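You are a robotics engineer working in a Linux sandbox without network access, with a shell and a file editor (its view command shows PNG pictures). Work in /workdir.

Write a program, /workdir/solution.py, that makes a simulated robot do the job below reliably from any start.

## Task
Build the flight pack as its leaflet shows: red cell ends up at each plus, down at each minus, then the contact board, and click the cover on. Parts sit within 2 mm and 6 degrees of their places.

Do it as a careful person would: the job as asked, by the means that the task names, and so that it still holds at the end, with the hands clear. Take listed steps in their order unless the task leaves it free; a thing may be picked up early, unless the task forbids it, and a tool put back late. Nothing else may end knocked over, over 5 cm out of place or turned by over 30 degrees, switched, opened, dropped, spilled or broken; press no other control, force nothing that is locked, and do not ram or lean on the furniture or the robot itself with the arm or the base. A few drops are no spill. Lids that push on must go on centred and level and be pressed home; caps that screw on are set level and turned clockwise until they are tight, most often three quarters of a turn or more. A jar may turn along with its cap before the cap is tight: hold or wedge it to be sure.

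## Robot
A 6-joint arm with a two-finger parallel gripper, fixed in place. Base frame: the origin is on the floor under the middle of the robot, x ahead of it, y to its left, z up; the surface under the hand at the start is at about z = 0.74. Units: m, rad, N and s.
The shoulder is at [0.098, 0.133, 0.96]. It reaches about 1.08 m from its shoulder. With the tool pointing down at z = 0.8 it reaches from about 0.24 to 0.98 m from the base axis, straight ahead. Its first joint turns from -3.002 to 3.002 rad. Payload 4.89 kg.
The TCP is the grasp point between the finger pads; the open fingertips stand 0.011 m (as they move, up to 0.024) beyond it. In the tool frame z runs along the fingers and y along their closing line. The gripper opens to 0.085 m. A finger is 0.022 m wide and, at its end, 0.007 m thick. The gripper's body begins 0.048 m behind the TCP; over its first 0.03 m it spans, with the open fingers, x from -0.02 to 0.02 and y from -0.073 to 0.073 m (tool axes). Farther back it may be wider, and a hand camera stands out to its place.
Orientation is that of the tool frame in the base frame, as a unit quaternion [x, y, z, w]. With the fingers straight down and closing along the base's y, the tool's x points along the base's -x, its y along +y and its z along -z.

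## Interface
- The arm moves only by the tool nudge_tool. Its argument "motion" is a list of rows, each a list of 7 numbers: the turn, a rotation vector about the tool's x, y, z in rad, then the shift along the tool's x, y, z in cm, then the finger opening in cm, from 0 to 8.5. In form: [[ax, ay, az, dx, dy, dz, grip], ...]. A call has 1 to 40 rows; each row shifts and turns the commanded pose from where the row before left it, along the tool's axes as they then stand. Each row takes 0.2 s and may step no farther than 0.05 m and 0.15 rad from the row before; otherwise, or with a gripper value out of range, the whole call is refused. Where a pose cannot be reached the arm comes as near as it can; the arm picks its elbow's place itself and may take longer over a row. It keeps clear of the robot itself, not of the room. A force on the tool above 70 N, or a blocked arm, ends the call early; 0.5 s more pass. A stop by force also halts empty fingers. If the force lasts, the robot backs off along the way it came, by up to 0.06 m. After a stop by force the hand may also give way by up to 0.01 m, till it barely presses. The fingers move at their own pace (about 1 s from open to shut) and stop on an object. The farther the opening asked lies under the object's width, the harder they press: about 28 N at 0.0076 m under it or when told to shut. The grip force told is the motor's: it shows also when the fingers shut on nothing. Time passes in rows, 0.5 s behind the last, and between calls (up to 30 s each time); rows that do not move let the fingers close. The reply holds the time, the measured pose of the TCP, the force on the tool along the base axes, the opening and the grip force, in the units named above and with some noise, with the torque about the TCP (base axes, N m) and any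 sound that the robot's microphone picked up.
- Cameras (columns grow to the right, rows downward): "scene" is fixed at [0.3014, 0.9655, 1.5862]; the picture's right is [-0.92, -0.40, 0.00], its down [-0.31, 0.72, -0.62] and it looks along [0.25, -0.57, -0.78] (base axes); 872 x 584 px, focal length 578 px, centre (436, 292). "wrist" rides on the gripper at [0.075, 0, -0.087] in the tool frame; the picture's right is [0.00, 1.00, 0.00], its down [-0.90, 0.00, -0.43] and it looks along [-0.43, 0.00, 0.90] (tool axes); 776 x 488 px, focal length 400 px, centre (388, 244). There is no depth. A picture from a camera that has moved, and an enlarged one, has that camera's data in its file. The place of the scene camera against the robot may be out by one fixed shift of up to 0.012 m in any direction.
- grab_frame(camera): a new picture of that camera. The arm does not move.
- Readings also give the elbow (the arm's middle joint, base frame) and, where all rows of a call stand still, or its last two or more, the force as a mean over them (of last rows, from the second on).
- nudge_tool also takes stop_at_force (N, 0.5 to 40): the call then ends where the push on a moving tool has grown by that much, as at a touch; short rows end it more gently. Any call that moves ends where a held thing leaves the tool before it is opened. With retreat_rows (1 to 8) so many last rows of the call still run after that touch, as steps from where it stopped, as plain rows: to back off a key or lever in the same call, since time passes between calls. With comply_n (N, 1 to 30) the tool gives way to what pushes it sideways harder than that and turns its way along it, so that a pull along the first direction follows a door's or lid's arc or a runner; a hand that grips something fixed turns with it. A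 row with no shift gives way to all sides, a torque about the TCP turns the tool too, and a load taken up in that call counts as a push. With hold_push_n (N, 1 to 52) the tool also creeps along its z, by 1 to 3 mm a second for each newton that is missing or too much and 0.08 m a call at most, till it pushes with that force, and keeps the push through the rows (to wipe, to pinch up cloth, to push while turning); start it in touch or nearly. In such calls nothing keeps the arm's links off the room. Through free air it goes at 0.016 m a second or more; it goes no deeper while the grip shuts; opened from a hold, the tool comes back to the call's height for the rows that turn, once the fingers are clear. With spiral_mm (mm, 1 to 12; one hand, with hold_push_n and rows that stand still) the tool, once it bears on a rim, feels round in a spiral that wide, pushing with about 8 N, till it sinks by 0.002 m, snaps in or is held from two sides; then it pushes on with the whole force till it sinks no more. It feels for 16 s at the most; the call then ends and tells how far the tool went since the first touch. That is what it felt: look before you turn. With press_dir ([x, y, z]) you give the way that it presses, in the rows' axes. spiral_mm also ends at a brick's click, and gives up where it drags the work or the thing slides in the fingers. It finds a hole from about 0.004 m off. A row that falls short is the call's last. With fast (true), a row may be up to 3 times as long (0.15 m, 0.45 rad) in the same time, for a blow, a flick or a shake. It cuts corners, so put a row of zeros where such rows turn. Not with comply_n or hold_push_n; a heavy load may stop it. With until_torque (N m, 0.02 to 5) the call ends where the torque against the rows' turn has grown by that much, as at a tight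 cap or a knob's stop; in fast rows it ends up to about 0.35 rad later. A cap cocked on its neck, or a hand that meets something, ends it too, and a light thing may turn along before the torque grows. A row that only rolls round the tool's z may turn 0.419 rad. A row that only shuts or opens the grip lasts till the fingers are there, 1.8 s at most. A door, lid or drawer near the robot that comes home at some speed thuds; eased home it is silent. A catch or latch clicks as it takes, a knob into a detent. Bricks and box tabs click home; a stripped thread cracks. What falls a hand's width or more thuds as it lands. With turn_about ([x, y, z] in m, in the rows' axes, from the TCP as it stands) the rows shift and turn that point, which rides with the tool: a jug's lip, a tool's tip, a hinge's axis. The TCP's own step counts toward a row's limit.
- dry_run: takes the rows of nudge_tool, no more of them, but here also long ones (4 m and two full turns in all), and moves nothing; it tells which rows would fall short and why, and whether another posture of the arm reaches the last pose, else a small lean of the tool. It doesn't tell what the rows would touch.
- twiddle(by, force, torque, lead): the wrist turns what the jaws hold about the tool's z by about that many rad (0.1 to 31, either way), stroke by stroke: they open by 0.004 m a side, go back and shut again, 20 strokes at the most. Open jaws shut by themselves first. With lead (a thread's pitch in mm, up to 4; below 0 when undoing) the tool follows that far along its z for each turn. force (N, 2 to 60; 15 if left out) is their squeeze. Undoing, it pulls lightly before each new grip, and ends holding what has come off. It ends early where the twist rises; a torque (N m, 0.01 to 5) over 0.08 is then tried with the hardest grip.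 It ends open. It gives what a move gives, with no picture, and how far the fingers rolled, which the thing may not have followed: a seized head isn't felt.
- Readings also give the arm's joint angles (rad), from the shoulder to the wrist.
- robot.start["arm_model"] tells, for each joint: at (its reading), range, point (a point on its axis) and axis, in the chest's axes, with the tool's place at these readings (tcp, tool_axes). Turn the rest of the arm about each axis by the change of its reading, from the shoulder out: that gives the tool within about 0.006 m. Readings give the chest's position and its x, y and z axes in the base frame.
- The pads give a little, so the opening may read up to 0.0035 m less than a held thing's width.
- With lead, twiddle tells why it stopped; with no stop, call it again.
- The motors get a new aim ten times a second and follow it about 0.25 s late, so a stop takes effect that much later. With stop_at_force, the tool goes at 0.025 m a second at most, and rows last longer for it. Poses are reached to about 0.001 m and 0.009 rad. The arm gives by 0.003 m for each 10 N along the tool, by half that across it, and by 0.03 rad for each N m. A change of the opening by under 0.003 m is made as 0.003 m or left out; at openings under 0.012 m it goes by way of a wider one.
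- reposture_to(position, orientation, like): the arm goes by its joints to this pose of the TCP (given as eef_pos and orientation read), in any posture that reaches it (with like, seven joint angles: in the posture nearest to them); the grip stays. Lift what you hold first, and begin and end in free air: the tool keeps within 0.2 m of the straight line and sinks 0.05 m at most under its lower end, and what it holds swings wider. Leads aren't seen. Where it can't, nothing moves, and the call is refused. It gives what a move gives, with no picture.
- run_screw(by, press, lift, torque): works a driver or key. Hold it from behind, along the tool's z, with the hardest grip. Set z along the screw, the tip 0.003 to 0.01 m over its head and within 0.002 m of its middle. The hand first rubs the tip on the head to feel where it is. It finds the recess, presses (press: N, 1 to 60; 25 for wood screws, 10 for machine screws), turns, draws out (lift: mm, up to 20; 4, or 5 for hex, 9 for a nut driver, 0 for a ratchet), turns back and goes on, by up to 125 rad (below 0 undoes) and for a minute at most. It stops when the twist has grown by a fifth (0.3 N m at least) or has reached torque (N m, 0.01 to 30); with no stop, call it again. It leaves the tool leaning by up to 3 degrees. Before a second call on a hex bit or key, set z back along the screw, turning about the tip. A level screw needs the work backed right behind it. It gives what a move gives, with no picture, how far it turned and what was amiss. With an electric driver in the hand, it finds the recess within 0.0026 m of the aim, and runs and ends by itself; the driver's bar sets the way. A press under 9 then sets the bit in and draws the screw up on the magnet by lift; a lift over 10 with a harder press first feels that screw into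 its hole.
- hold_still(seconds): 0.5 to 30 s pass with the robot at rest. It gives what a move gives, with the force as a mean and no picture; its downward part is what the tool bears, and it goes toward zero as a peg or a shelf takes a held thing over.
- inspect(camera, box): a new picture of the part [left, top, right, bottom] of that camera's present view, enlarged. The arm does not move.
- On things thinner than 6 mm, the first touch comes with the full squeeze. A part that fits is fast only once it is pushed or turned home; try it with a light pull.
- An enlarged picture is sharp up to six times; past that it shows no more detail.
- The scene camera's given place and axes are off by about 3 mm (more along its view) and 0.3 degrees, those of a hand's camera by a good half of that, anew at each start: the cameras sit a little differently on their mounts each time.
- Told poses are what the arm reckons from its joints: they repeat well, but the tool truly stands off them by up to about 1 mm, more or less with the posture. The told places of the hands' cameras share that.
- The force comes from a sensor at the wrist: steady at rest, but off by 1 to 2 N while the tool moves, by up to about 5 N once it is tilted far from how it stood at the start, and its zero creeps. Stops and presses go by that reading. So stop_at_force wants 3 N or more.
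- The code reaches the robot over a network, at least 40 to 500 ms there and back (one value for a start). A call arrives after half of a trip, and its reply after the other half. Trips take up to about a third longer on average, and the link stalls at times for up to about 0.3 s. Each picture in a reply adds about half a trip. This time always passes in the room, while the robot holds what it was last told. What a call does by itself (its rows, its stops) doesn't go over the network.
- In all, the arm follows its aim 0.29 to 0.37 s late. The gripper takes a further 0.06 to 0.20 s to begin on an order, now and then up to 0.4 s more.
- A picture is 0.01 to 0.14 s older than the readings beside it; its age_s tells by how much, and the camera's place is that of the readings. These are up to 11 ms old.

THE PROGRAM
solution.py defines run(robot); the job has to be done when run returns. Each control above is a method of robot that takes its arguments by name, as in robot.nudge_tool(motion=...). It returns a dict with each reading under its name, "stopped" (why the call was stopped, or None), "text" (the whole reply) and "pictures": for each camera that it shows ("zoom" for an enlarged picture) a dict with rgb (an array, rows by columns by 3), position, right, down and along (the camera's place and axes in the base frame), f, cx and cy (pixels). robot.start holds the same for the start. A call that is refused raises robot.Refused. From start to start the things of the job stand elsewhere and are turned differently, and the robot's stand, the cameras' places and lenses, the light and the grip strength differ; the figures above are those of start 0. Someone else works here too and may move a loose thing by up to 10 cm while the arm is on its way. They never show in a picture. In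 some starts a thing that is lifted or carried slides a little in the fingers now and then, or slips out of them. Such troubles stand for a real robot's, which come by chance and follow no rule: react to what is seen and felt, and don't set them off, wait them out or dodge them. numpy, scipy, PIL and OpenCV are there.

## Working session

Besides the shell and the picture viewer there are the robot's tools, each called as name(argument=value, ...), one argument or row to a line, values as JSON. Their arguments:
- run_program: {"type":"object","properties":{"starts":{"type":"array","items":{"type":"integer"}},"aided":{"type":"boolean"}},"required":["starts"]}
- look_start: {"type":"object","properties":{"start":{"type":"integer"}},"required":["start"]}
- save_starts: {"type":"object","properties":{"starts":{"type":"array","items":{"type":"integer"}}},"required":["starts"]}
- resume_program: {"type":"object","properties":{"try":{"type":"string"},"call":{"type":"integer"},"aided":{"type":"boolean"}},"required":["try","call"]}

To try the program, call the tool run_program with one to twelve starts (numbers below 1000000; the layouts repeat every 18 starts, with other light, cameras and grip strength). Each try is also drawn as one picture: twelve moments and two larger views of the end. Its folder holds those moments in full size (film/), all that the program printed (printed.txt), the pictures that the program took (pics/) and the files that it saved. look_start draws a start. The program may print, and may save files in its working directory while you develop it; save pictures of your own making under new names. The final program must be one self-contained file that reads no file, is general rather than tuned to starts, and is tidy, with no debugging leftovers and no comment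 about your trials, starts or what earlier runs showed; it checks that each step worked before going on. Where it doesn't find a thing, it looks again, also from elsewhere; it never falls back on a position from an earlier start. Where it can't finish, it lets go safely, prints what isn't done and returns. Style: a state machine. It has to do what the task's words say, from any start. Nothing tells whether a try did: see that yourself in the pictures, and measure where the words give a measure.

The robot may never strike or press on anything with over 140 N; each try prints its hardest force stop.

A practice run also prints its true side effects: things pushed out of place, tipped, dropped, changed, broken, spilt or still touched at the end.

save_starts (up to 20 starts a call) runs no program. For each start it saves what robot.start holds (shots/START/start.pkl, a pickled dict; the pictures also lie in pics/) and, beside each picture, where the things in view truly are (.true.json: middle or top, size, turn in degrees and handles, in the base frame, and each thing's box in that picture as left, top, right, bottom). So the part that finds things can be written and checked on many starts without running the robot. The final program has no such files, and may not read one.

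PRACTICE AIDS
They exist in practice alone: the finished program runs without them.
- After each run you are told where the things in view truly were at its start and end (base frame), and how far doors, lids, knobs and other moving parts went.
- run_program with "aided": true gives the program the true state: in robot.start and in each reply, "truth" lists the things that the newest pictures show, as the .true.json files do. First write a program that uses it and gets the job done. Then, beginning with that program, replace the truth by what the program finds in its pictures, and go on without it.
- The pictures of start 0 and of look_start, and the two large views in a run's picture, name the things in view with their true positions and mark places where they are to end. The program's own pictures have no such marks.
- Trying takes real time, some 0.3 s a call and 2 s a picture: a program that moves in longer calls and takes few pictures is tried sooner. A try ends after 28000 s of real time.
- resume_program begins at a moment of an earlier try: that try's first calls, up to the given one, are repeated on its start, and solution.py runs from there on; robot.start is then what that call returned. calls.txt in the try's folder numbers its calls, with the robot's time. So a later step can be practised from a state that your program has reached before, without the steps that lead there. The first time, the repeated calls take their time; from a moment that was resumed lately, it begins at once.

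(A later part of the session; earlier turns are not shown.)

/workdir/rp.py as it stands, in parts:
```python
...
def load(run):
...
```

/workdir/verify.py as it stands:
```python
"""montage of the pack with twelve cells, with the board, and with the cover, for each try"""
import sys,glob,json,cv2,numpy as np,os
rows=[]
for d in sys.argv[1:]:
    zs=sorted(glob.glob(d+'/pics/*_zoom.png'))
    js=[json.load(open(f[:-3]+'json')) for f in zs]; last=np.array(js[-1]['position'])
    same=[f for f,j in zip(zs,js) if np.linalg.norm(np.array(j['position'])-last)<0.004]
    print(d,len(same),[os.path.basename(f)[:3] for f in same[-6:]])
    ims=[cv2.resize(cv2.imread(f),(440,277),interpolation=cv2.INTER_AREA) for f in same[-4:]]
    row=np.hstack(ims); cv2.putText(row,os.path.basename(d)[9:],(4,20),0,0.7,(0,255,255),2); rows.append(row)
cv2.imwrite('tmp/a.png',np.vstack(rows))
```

View /workdir/tmp/a.png

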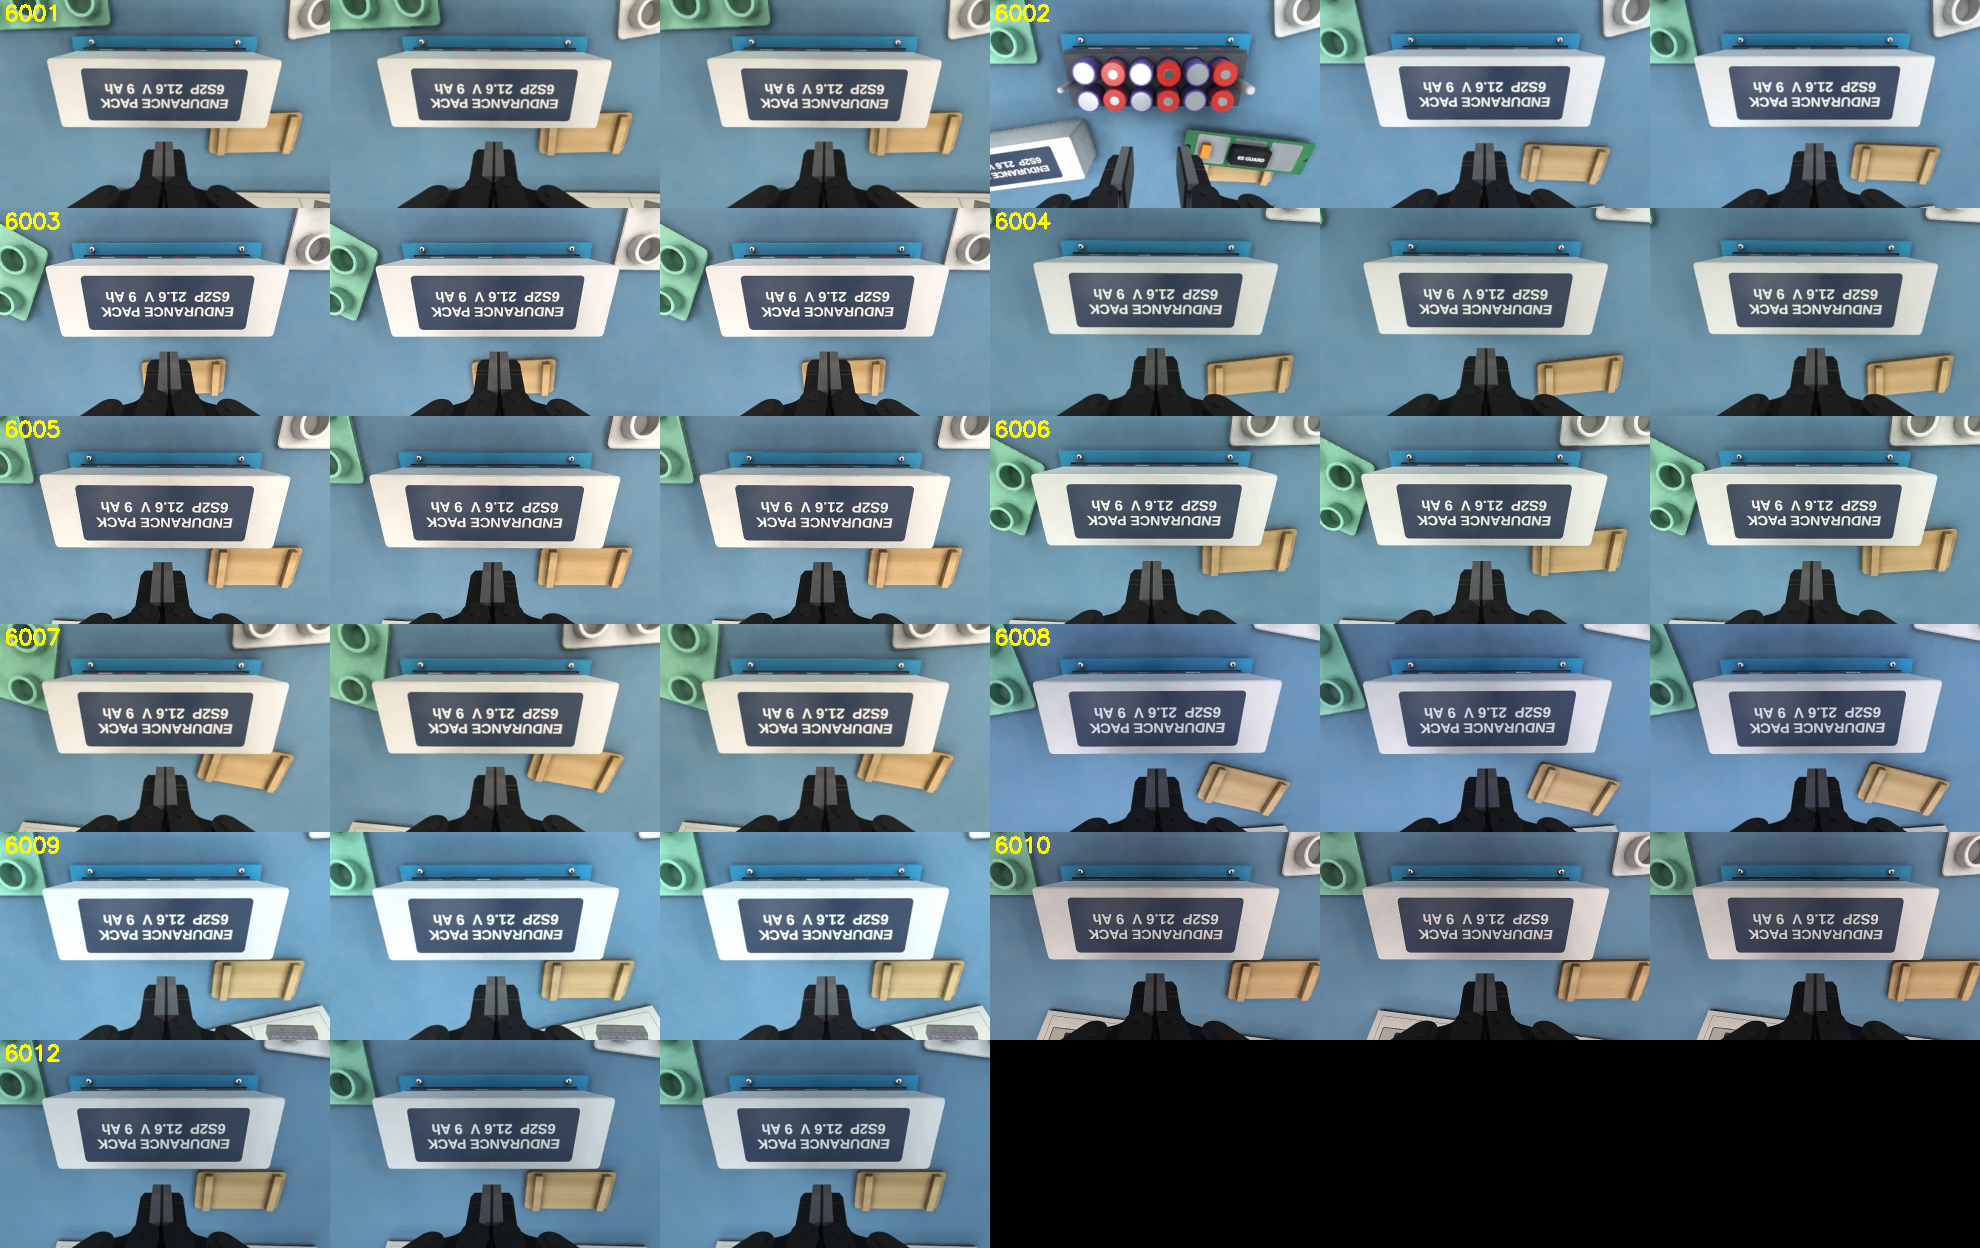

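```bash
cd /workdir && python3 - <<'EOF'
import glob,json,numpy as np,os
d='runs/035_start6001'
zs=sorted(glob.glob(d+'/pics/*_zoom.png'))
js=[json.load(open(f[:-3]+'json')) for f in zs]
for f,j in list(zip(zs,js))[-12:]:
    print(os.path.basename(f),np.round(j['position'],3),np.round(j['along'],2))
EOF
```

```text
214_zoom.png [0.551 0.36  0.995] [ 0.43  0.   -0.9 ]
224_zoom.png [0.705 0.229 0.916] [-0.67  0.67 -0.33]
233_zoom.png [0.55  0.359 0.995] [ 0.43  0.   -0.9 ]
241_zoom.png [0.585 0.223 0.999] [ 0.    0.43 -0.9 ]
251_zoom.png [0.55  0.36  0.994] [ 0.43 -0.   -0.9 ]
258_zoom.png [0.611 0.224 1.002] [ 0.    0.43 -0.9 ]
265_zoom.png [0.551 0.36  0.994] [ 0.43 -0.   -0.9 ]
274_zoom.png [0.523 0.361 0.951] [ 0.43 -0.   -0.9 ]
282_zoom.png [0.551 0.361 0.995] [ 0.43 -0.   -0.9 ]
291_zoom.png [0.597 0.286 0.98 ] [-0.    0.43 -0.9 ]
300_zoom.png [0.55  0.361 0.994] [ 0.44 -0.   -0.9 ]
305_zoom.png [0.55  0.36  0.989] [ 0.43  0.   -0.9 ]
```

```bash
cd /workdir && sed -i 's/<0.004\]/<0.012]/' verify.py && python3 verify.py runs/035_start600{1,2,3,4,5,6}
```

```text
runs/035_start6001 17 ['233', '251', '265', '282', '300', '305']
runs/035_start6002 15 ['193', '210', '226', '242', '258', '264']
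runs/035_start6003 16 ['210', '224', '238', '254', '273', '278']
runs/035_start6004 17 ['240', '257', '263', '296', '315', '321']
runs/035_start6005 15 ['193', '209', '223', '239', '255', '261']
runs/035_start6006 15 ['200', '215', '229', '245', '262', '268']
```

View /workdir/tmp/a.png

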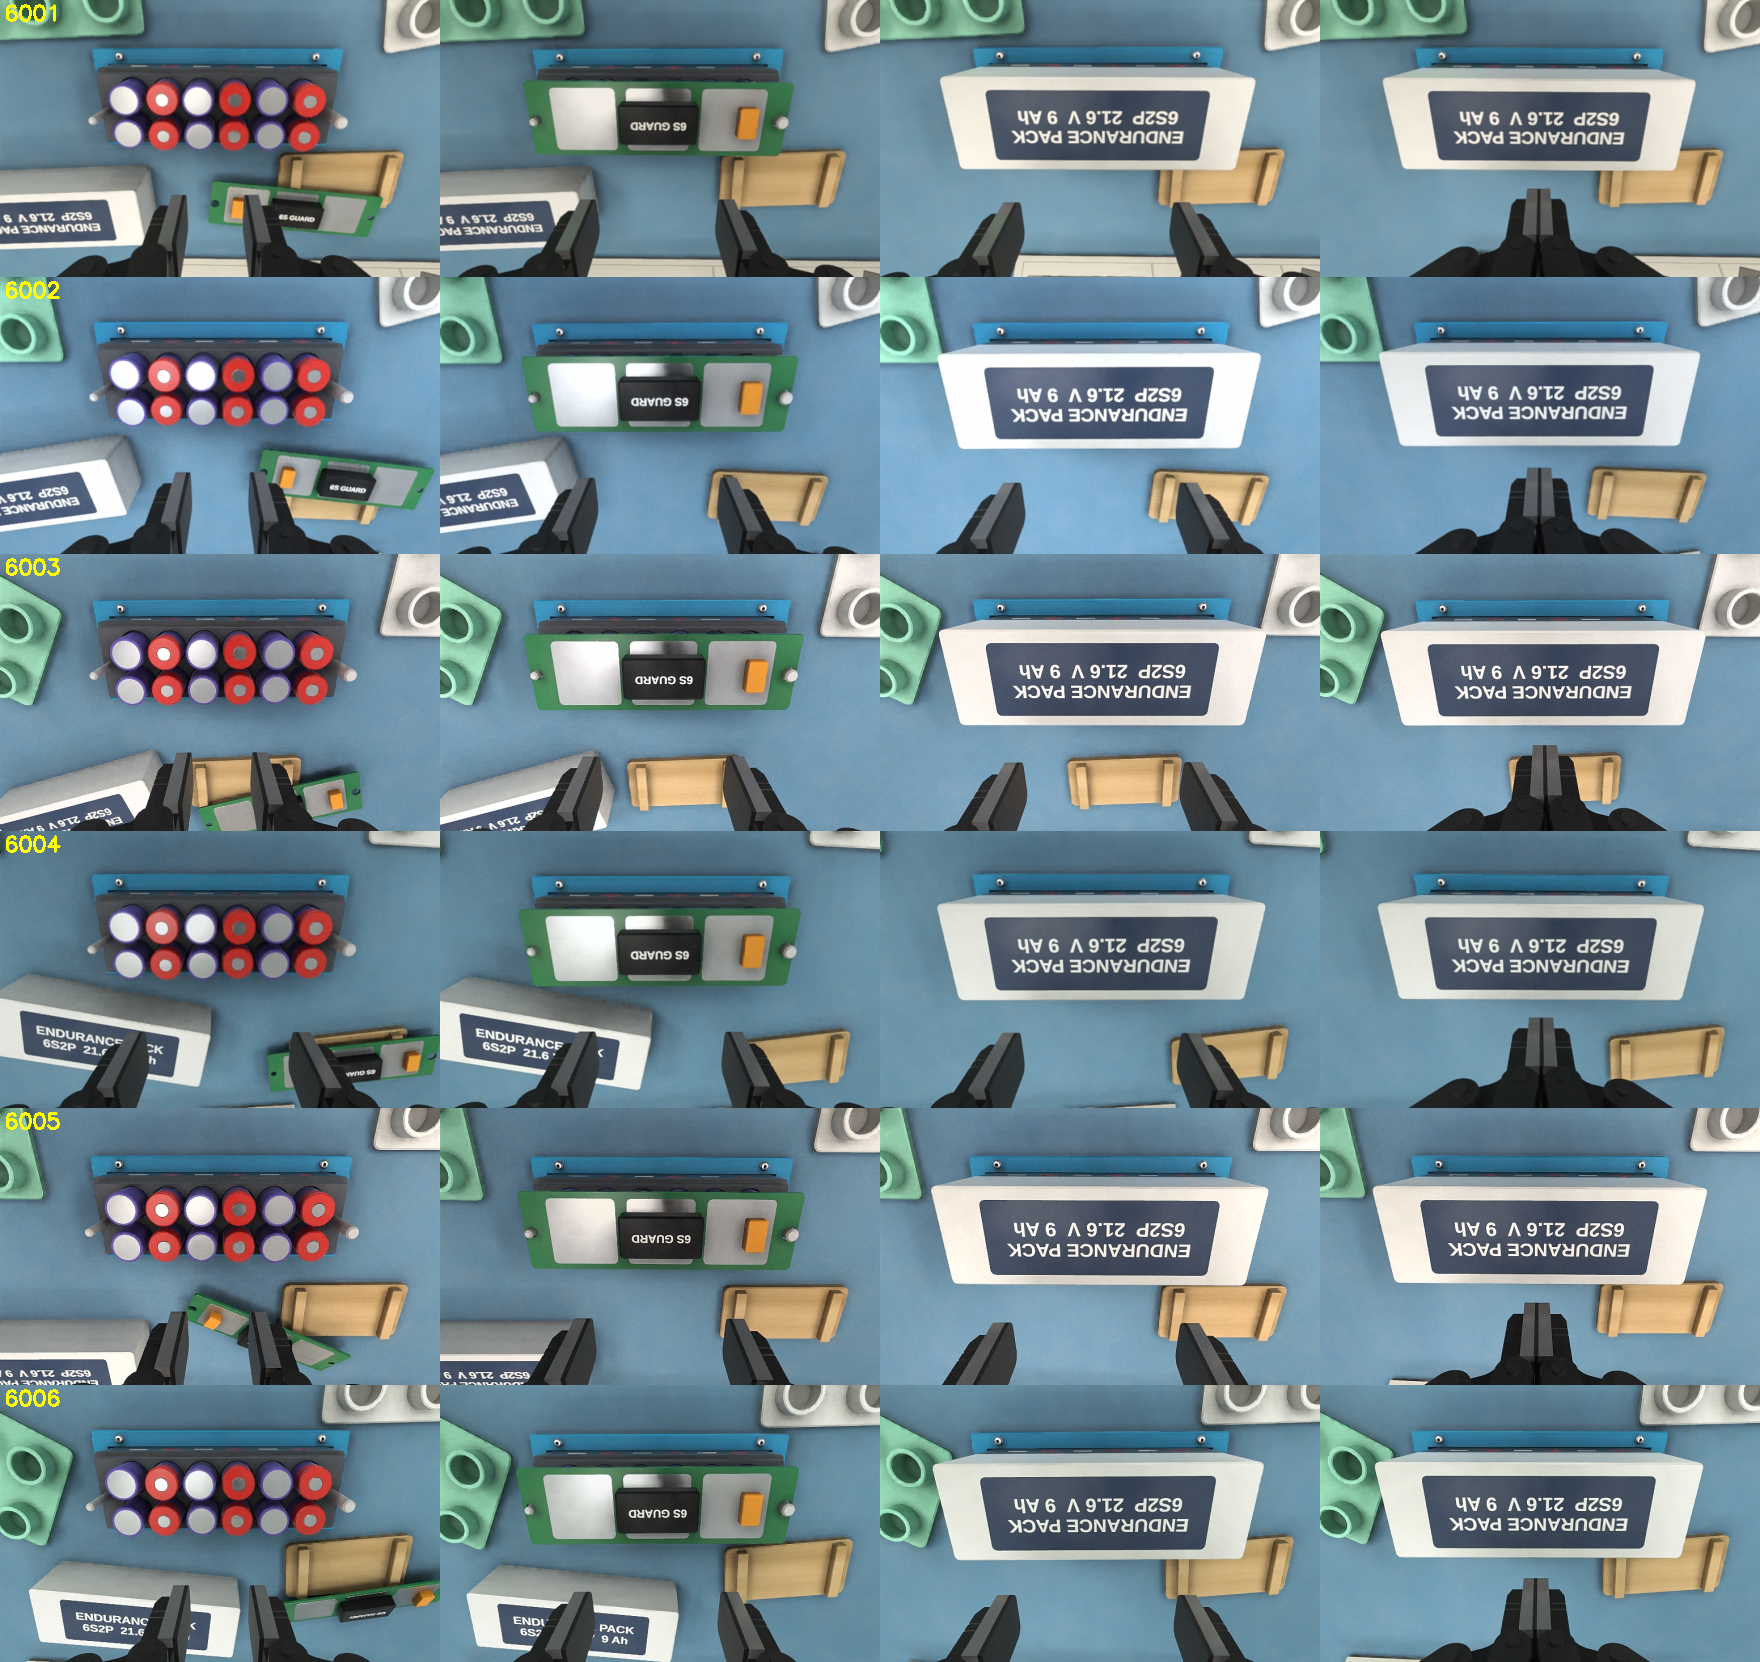

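```bash
cd /workdir && python3 verify.py runs/035_start60{07,08,09,10,12} && python3 - <<'EOF'
import cv2,glob,numpy as np
ims=[]
for s in (6003,6005,6006):
    fs=sorted(glob.glob(f'runs/035_start{s}/pics/*'))
    fs=[f for f in fs if f.endswith('png')]
    print(fs[:4])
    f=[f for f in fs if 'zoom' in f][0]
    ims.append(cv2.resize(cv2.imread(f),(620,390)))
cv2.imwrite('tmp/b.png',np.hstack(ims))
EOF
```

```text
runs/035_start6007 18 ['249', '259', '290', '306', '322', '327']
runs/035_start6008 16 ['207', '223', '238', '254', '270', '276']
runs/035_start6009 17 ['224', '238', '244', '277', '295', '300']
runs/035_start6010 20 ['300', '314', '328', '344', '359', '365']
runs/035_start6012 15 ['193', '208', '222', '238', '254', '260']
['runs/035_start6003/pics/000_scene.png', 'runs/035_start6003/pics/000_wrist.png', 'runs/035_start6003/pics/002_zoom.png', 'runs/035_start6003/pics/005_zoom.png']
['runs/035_start6005/pics/000_scene.png', 'runs/035_start6005/pics/000_wrist.png', 'runs/035_start6005/pics/003_zoom.png', 'runs/035_start6005/pics/006_zoom.png']
['runs/035_start6006/pics/000_scene.png', 'runs/035_start6006/pics/000_wrist.png', 'runs/035_start6006/pics/003_zoom.png', 'runs/035_start6006/pics/006_zoom.png']
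```

View /workdir/tmp/a.png

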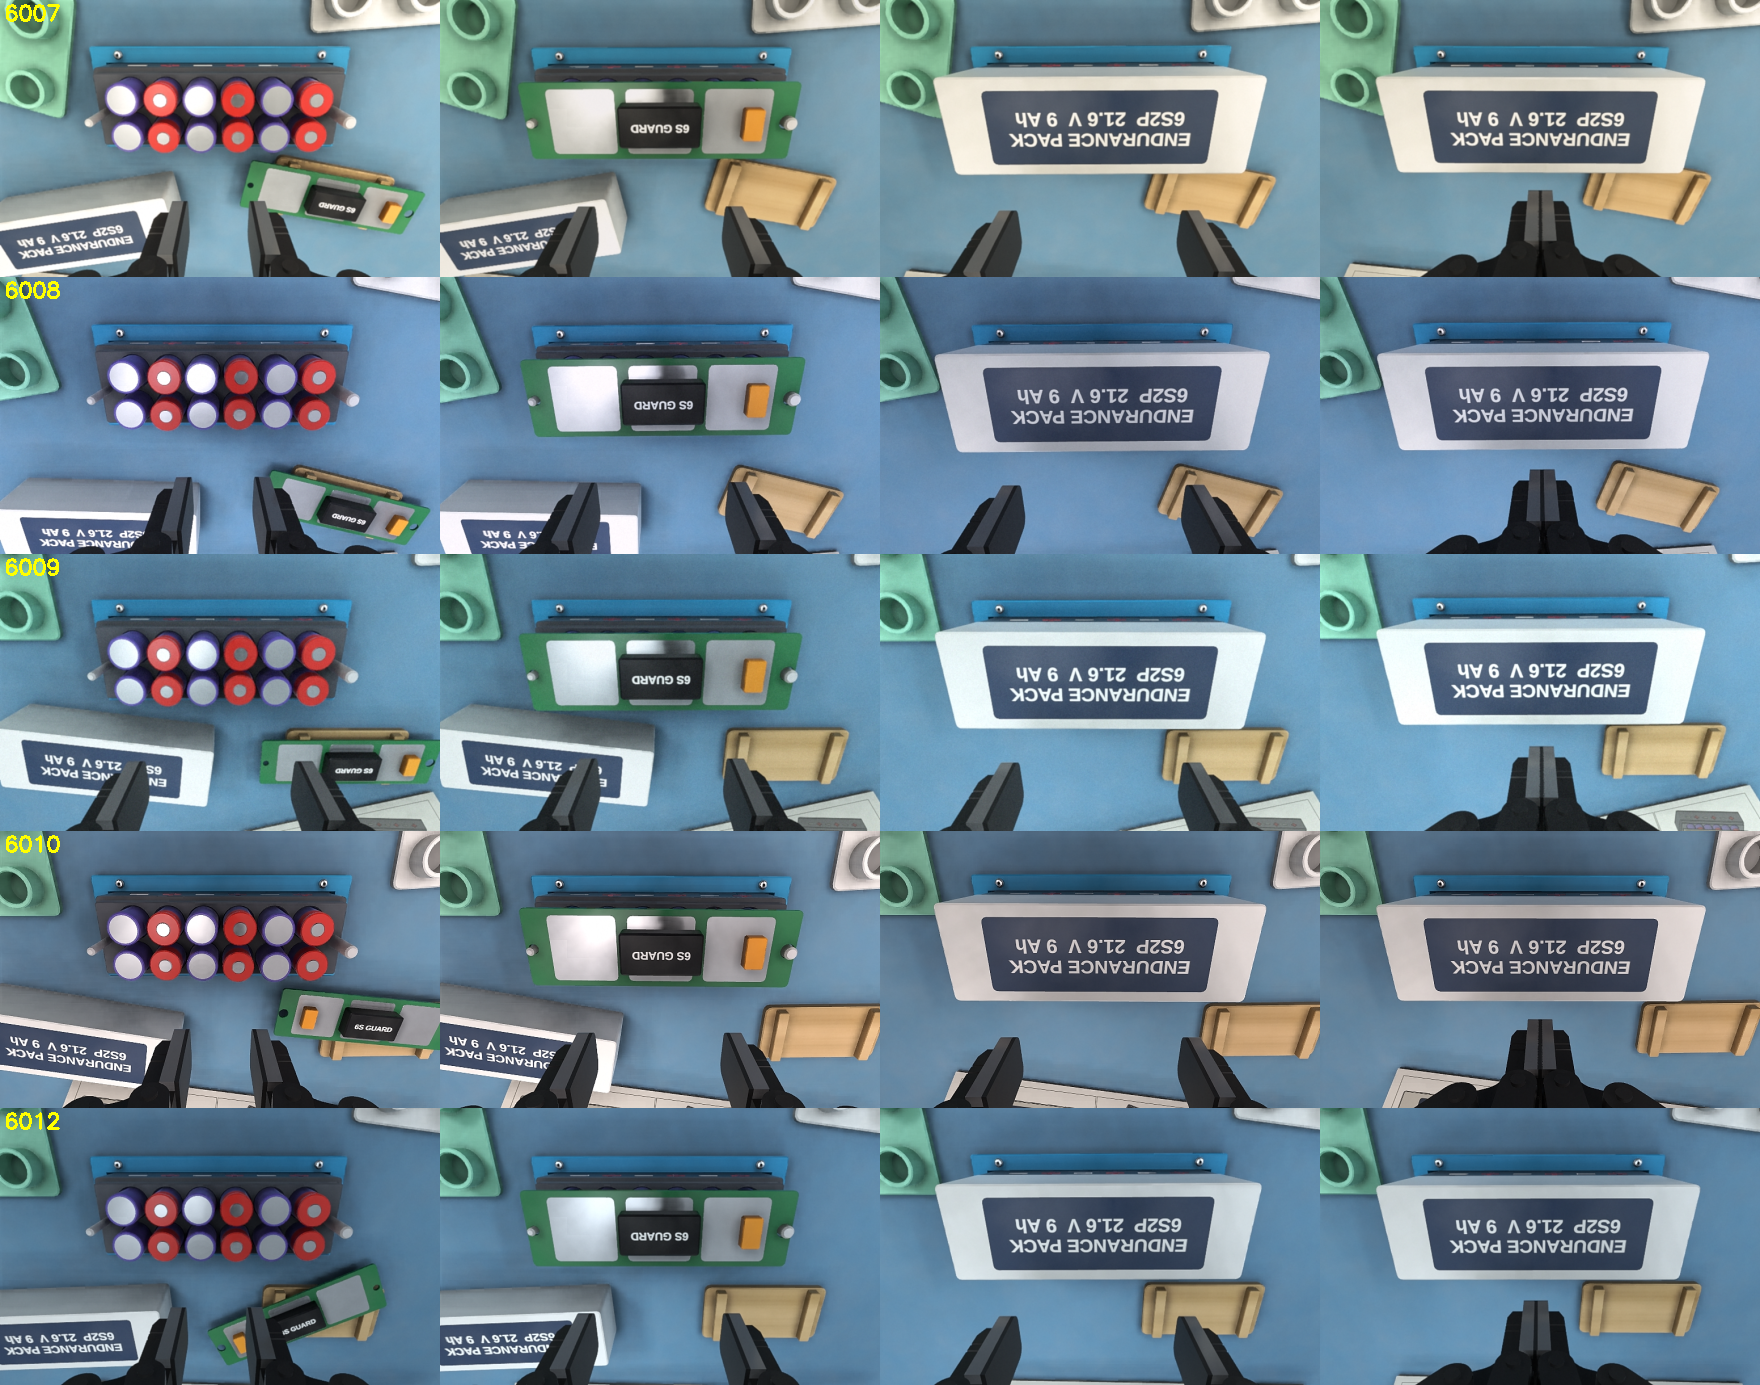

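View /workdir/tmp/b.png

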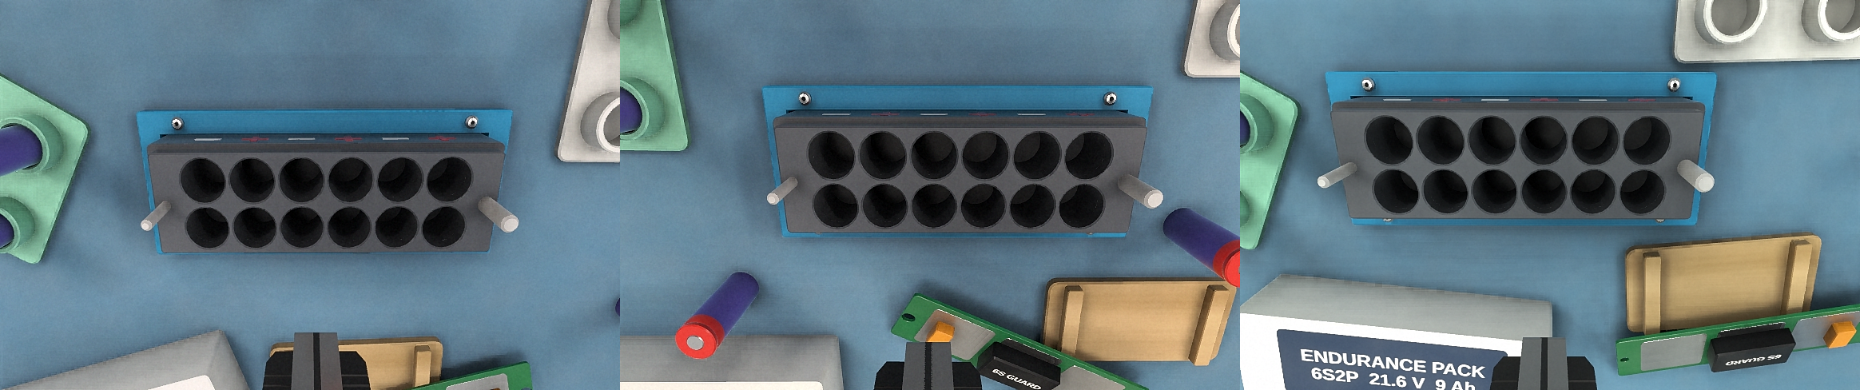

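```bash
cd /workdir && cat runs/035_start6011/printed.txt; sed -n 1,110p runs/035_start6011/calls.txt | cut -c1-200
```

```text
CARRY: the cell is not in the fingers
CARRY: the cell is not in the fingers
CARRY: the cell is not in the fingers
No cell was found that the hand can take.
Not done: 1 of the cells, the contact board, the cover.
1 6.1 s nudge_tool
2 6.2 s inspect
3 12.4 s nudge_tool
4 12.5 s inspect
5 18.8 s nudge_tool
6 18.9 s inspect
7 23.6 s nudge_tool
8 23.7 s inspect
9 26.4 s nudge_tool
10 26.5 s grab_frame
11 28.5 s nudge_tool
12 28.6 s grab_frame
13 30.6 s nudge_tool
14 30.7 s grab_frame
15 32.7 s nudge_tool
16 32.9 s grab_frame
17 35.4 s nudge_tool
18 35.5 s grab_frame
19 37.1 s nudge_tool
20 37.2 s grab_frame
21 40.0 s nudge_tool
22 40.1 s grab_frame
23 42.1 s nudge_tool
24 42.3 s grab_frame
25 63.2 s nudge_tool
26 63.4 s grab_frame
27 64.9 s nudge_tool
28 68.6 s nudge_tool
29 70.0 s nudge_tool
30 72.7 s nudge_tool
31 72.8 s inspect
32 74.2 s nudge_tool
33 77.0 s nudge_tool
34 77.9 s nudge_tool
35 78.9 s nudge_tool
36 79.8 s nudge_tool
37 82.6 s nudge_tool
38 83.7 s nudge_tool
39 87.7 s nudge_tool
40 87.8 s inspect
41 95.1 s nudge_tool
42 95.3 s grab_frame
43 96.8 s nudge_tool
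44 100.5 s nudge_tool
45 102.1 s nudge_tool
46 103.5 s nudge_tool
47 104.6 s nudge_tool
48 107.8 s nudge_tool
49 107.9 s inspect
50 111.3 s nudge_tool
51 111.4 s grab_frame
52 113.5 s nudge_tool
53 113.6 s grab_frame
54 115.6 s nudge_tool
55 115.8 s grab_frame
56 117.6 s nudge_tool
57 117.7 s grab_frame
58 119.4 s nudge_tool
59 119.5 s grab_frame
60 121.1 s nudge_tool
61 121.2 s grab_frame
62 123.1 s nudge_tool
63 123.2 s grab_frame
64 125.2 s nudge_tool
65 125.4 s grab_frame
66 147.3 s nudge_tool
67 147.6 s grab_frame
68 149.1 s nudge_tool
69 152.8 s nudge_tool
70 154.2 s nudge_tool
71 155.9 s nudge_tool
72 157.0 s nudge_tool
73 161.1 s nudge_tool
74 161.2 s inspect
75 164.5 s nudge_tool
76 164.6 s grab_frame
77 167.5 s nudge_tool
78 167.6 s grab_frame
79 169.4 s nudge_tool
80 169.6 s grab_frame
81 171.4 s nudge_tool
82 171.6 s grab_frame
83 174.1 s nudge_tool
84 174.2 s grab_frame
85 175.8 s nudge_tool
86 176.0 s grab_frame
87 177.8 s nudge_tool
88 177.9 s grab_frame
89 180.0 s nudge_tool
90 180.1 s grab_frame
91 195.8 s nudge_tool
92 196.0 s grab_frame
93 198.2 s nudge_tool
94 198.3 s grab_frame
95 200.6 s nudge_tool
96 200.7 s grab_frame
97 202.7 s nudge_tool
98 202.8 s grab_frame
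99 205.1 s nudge_tool
100 205.2 s grab_frame
101 230.3 s nudge_tool
102 230.5 s grab_frame
103 232.3 s nudge_tool
104 232.4 s grab_frame
105 234.9 s nudge_tool
106 235.0 s grab_frame
107 237.4 s nudge_tool
108 237.6 s grab_frame
109 239.8 s nudge_tool
110 239.9 s grab_frame
```

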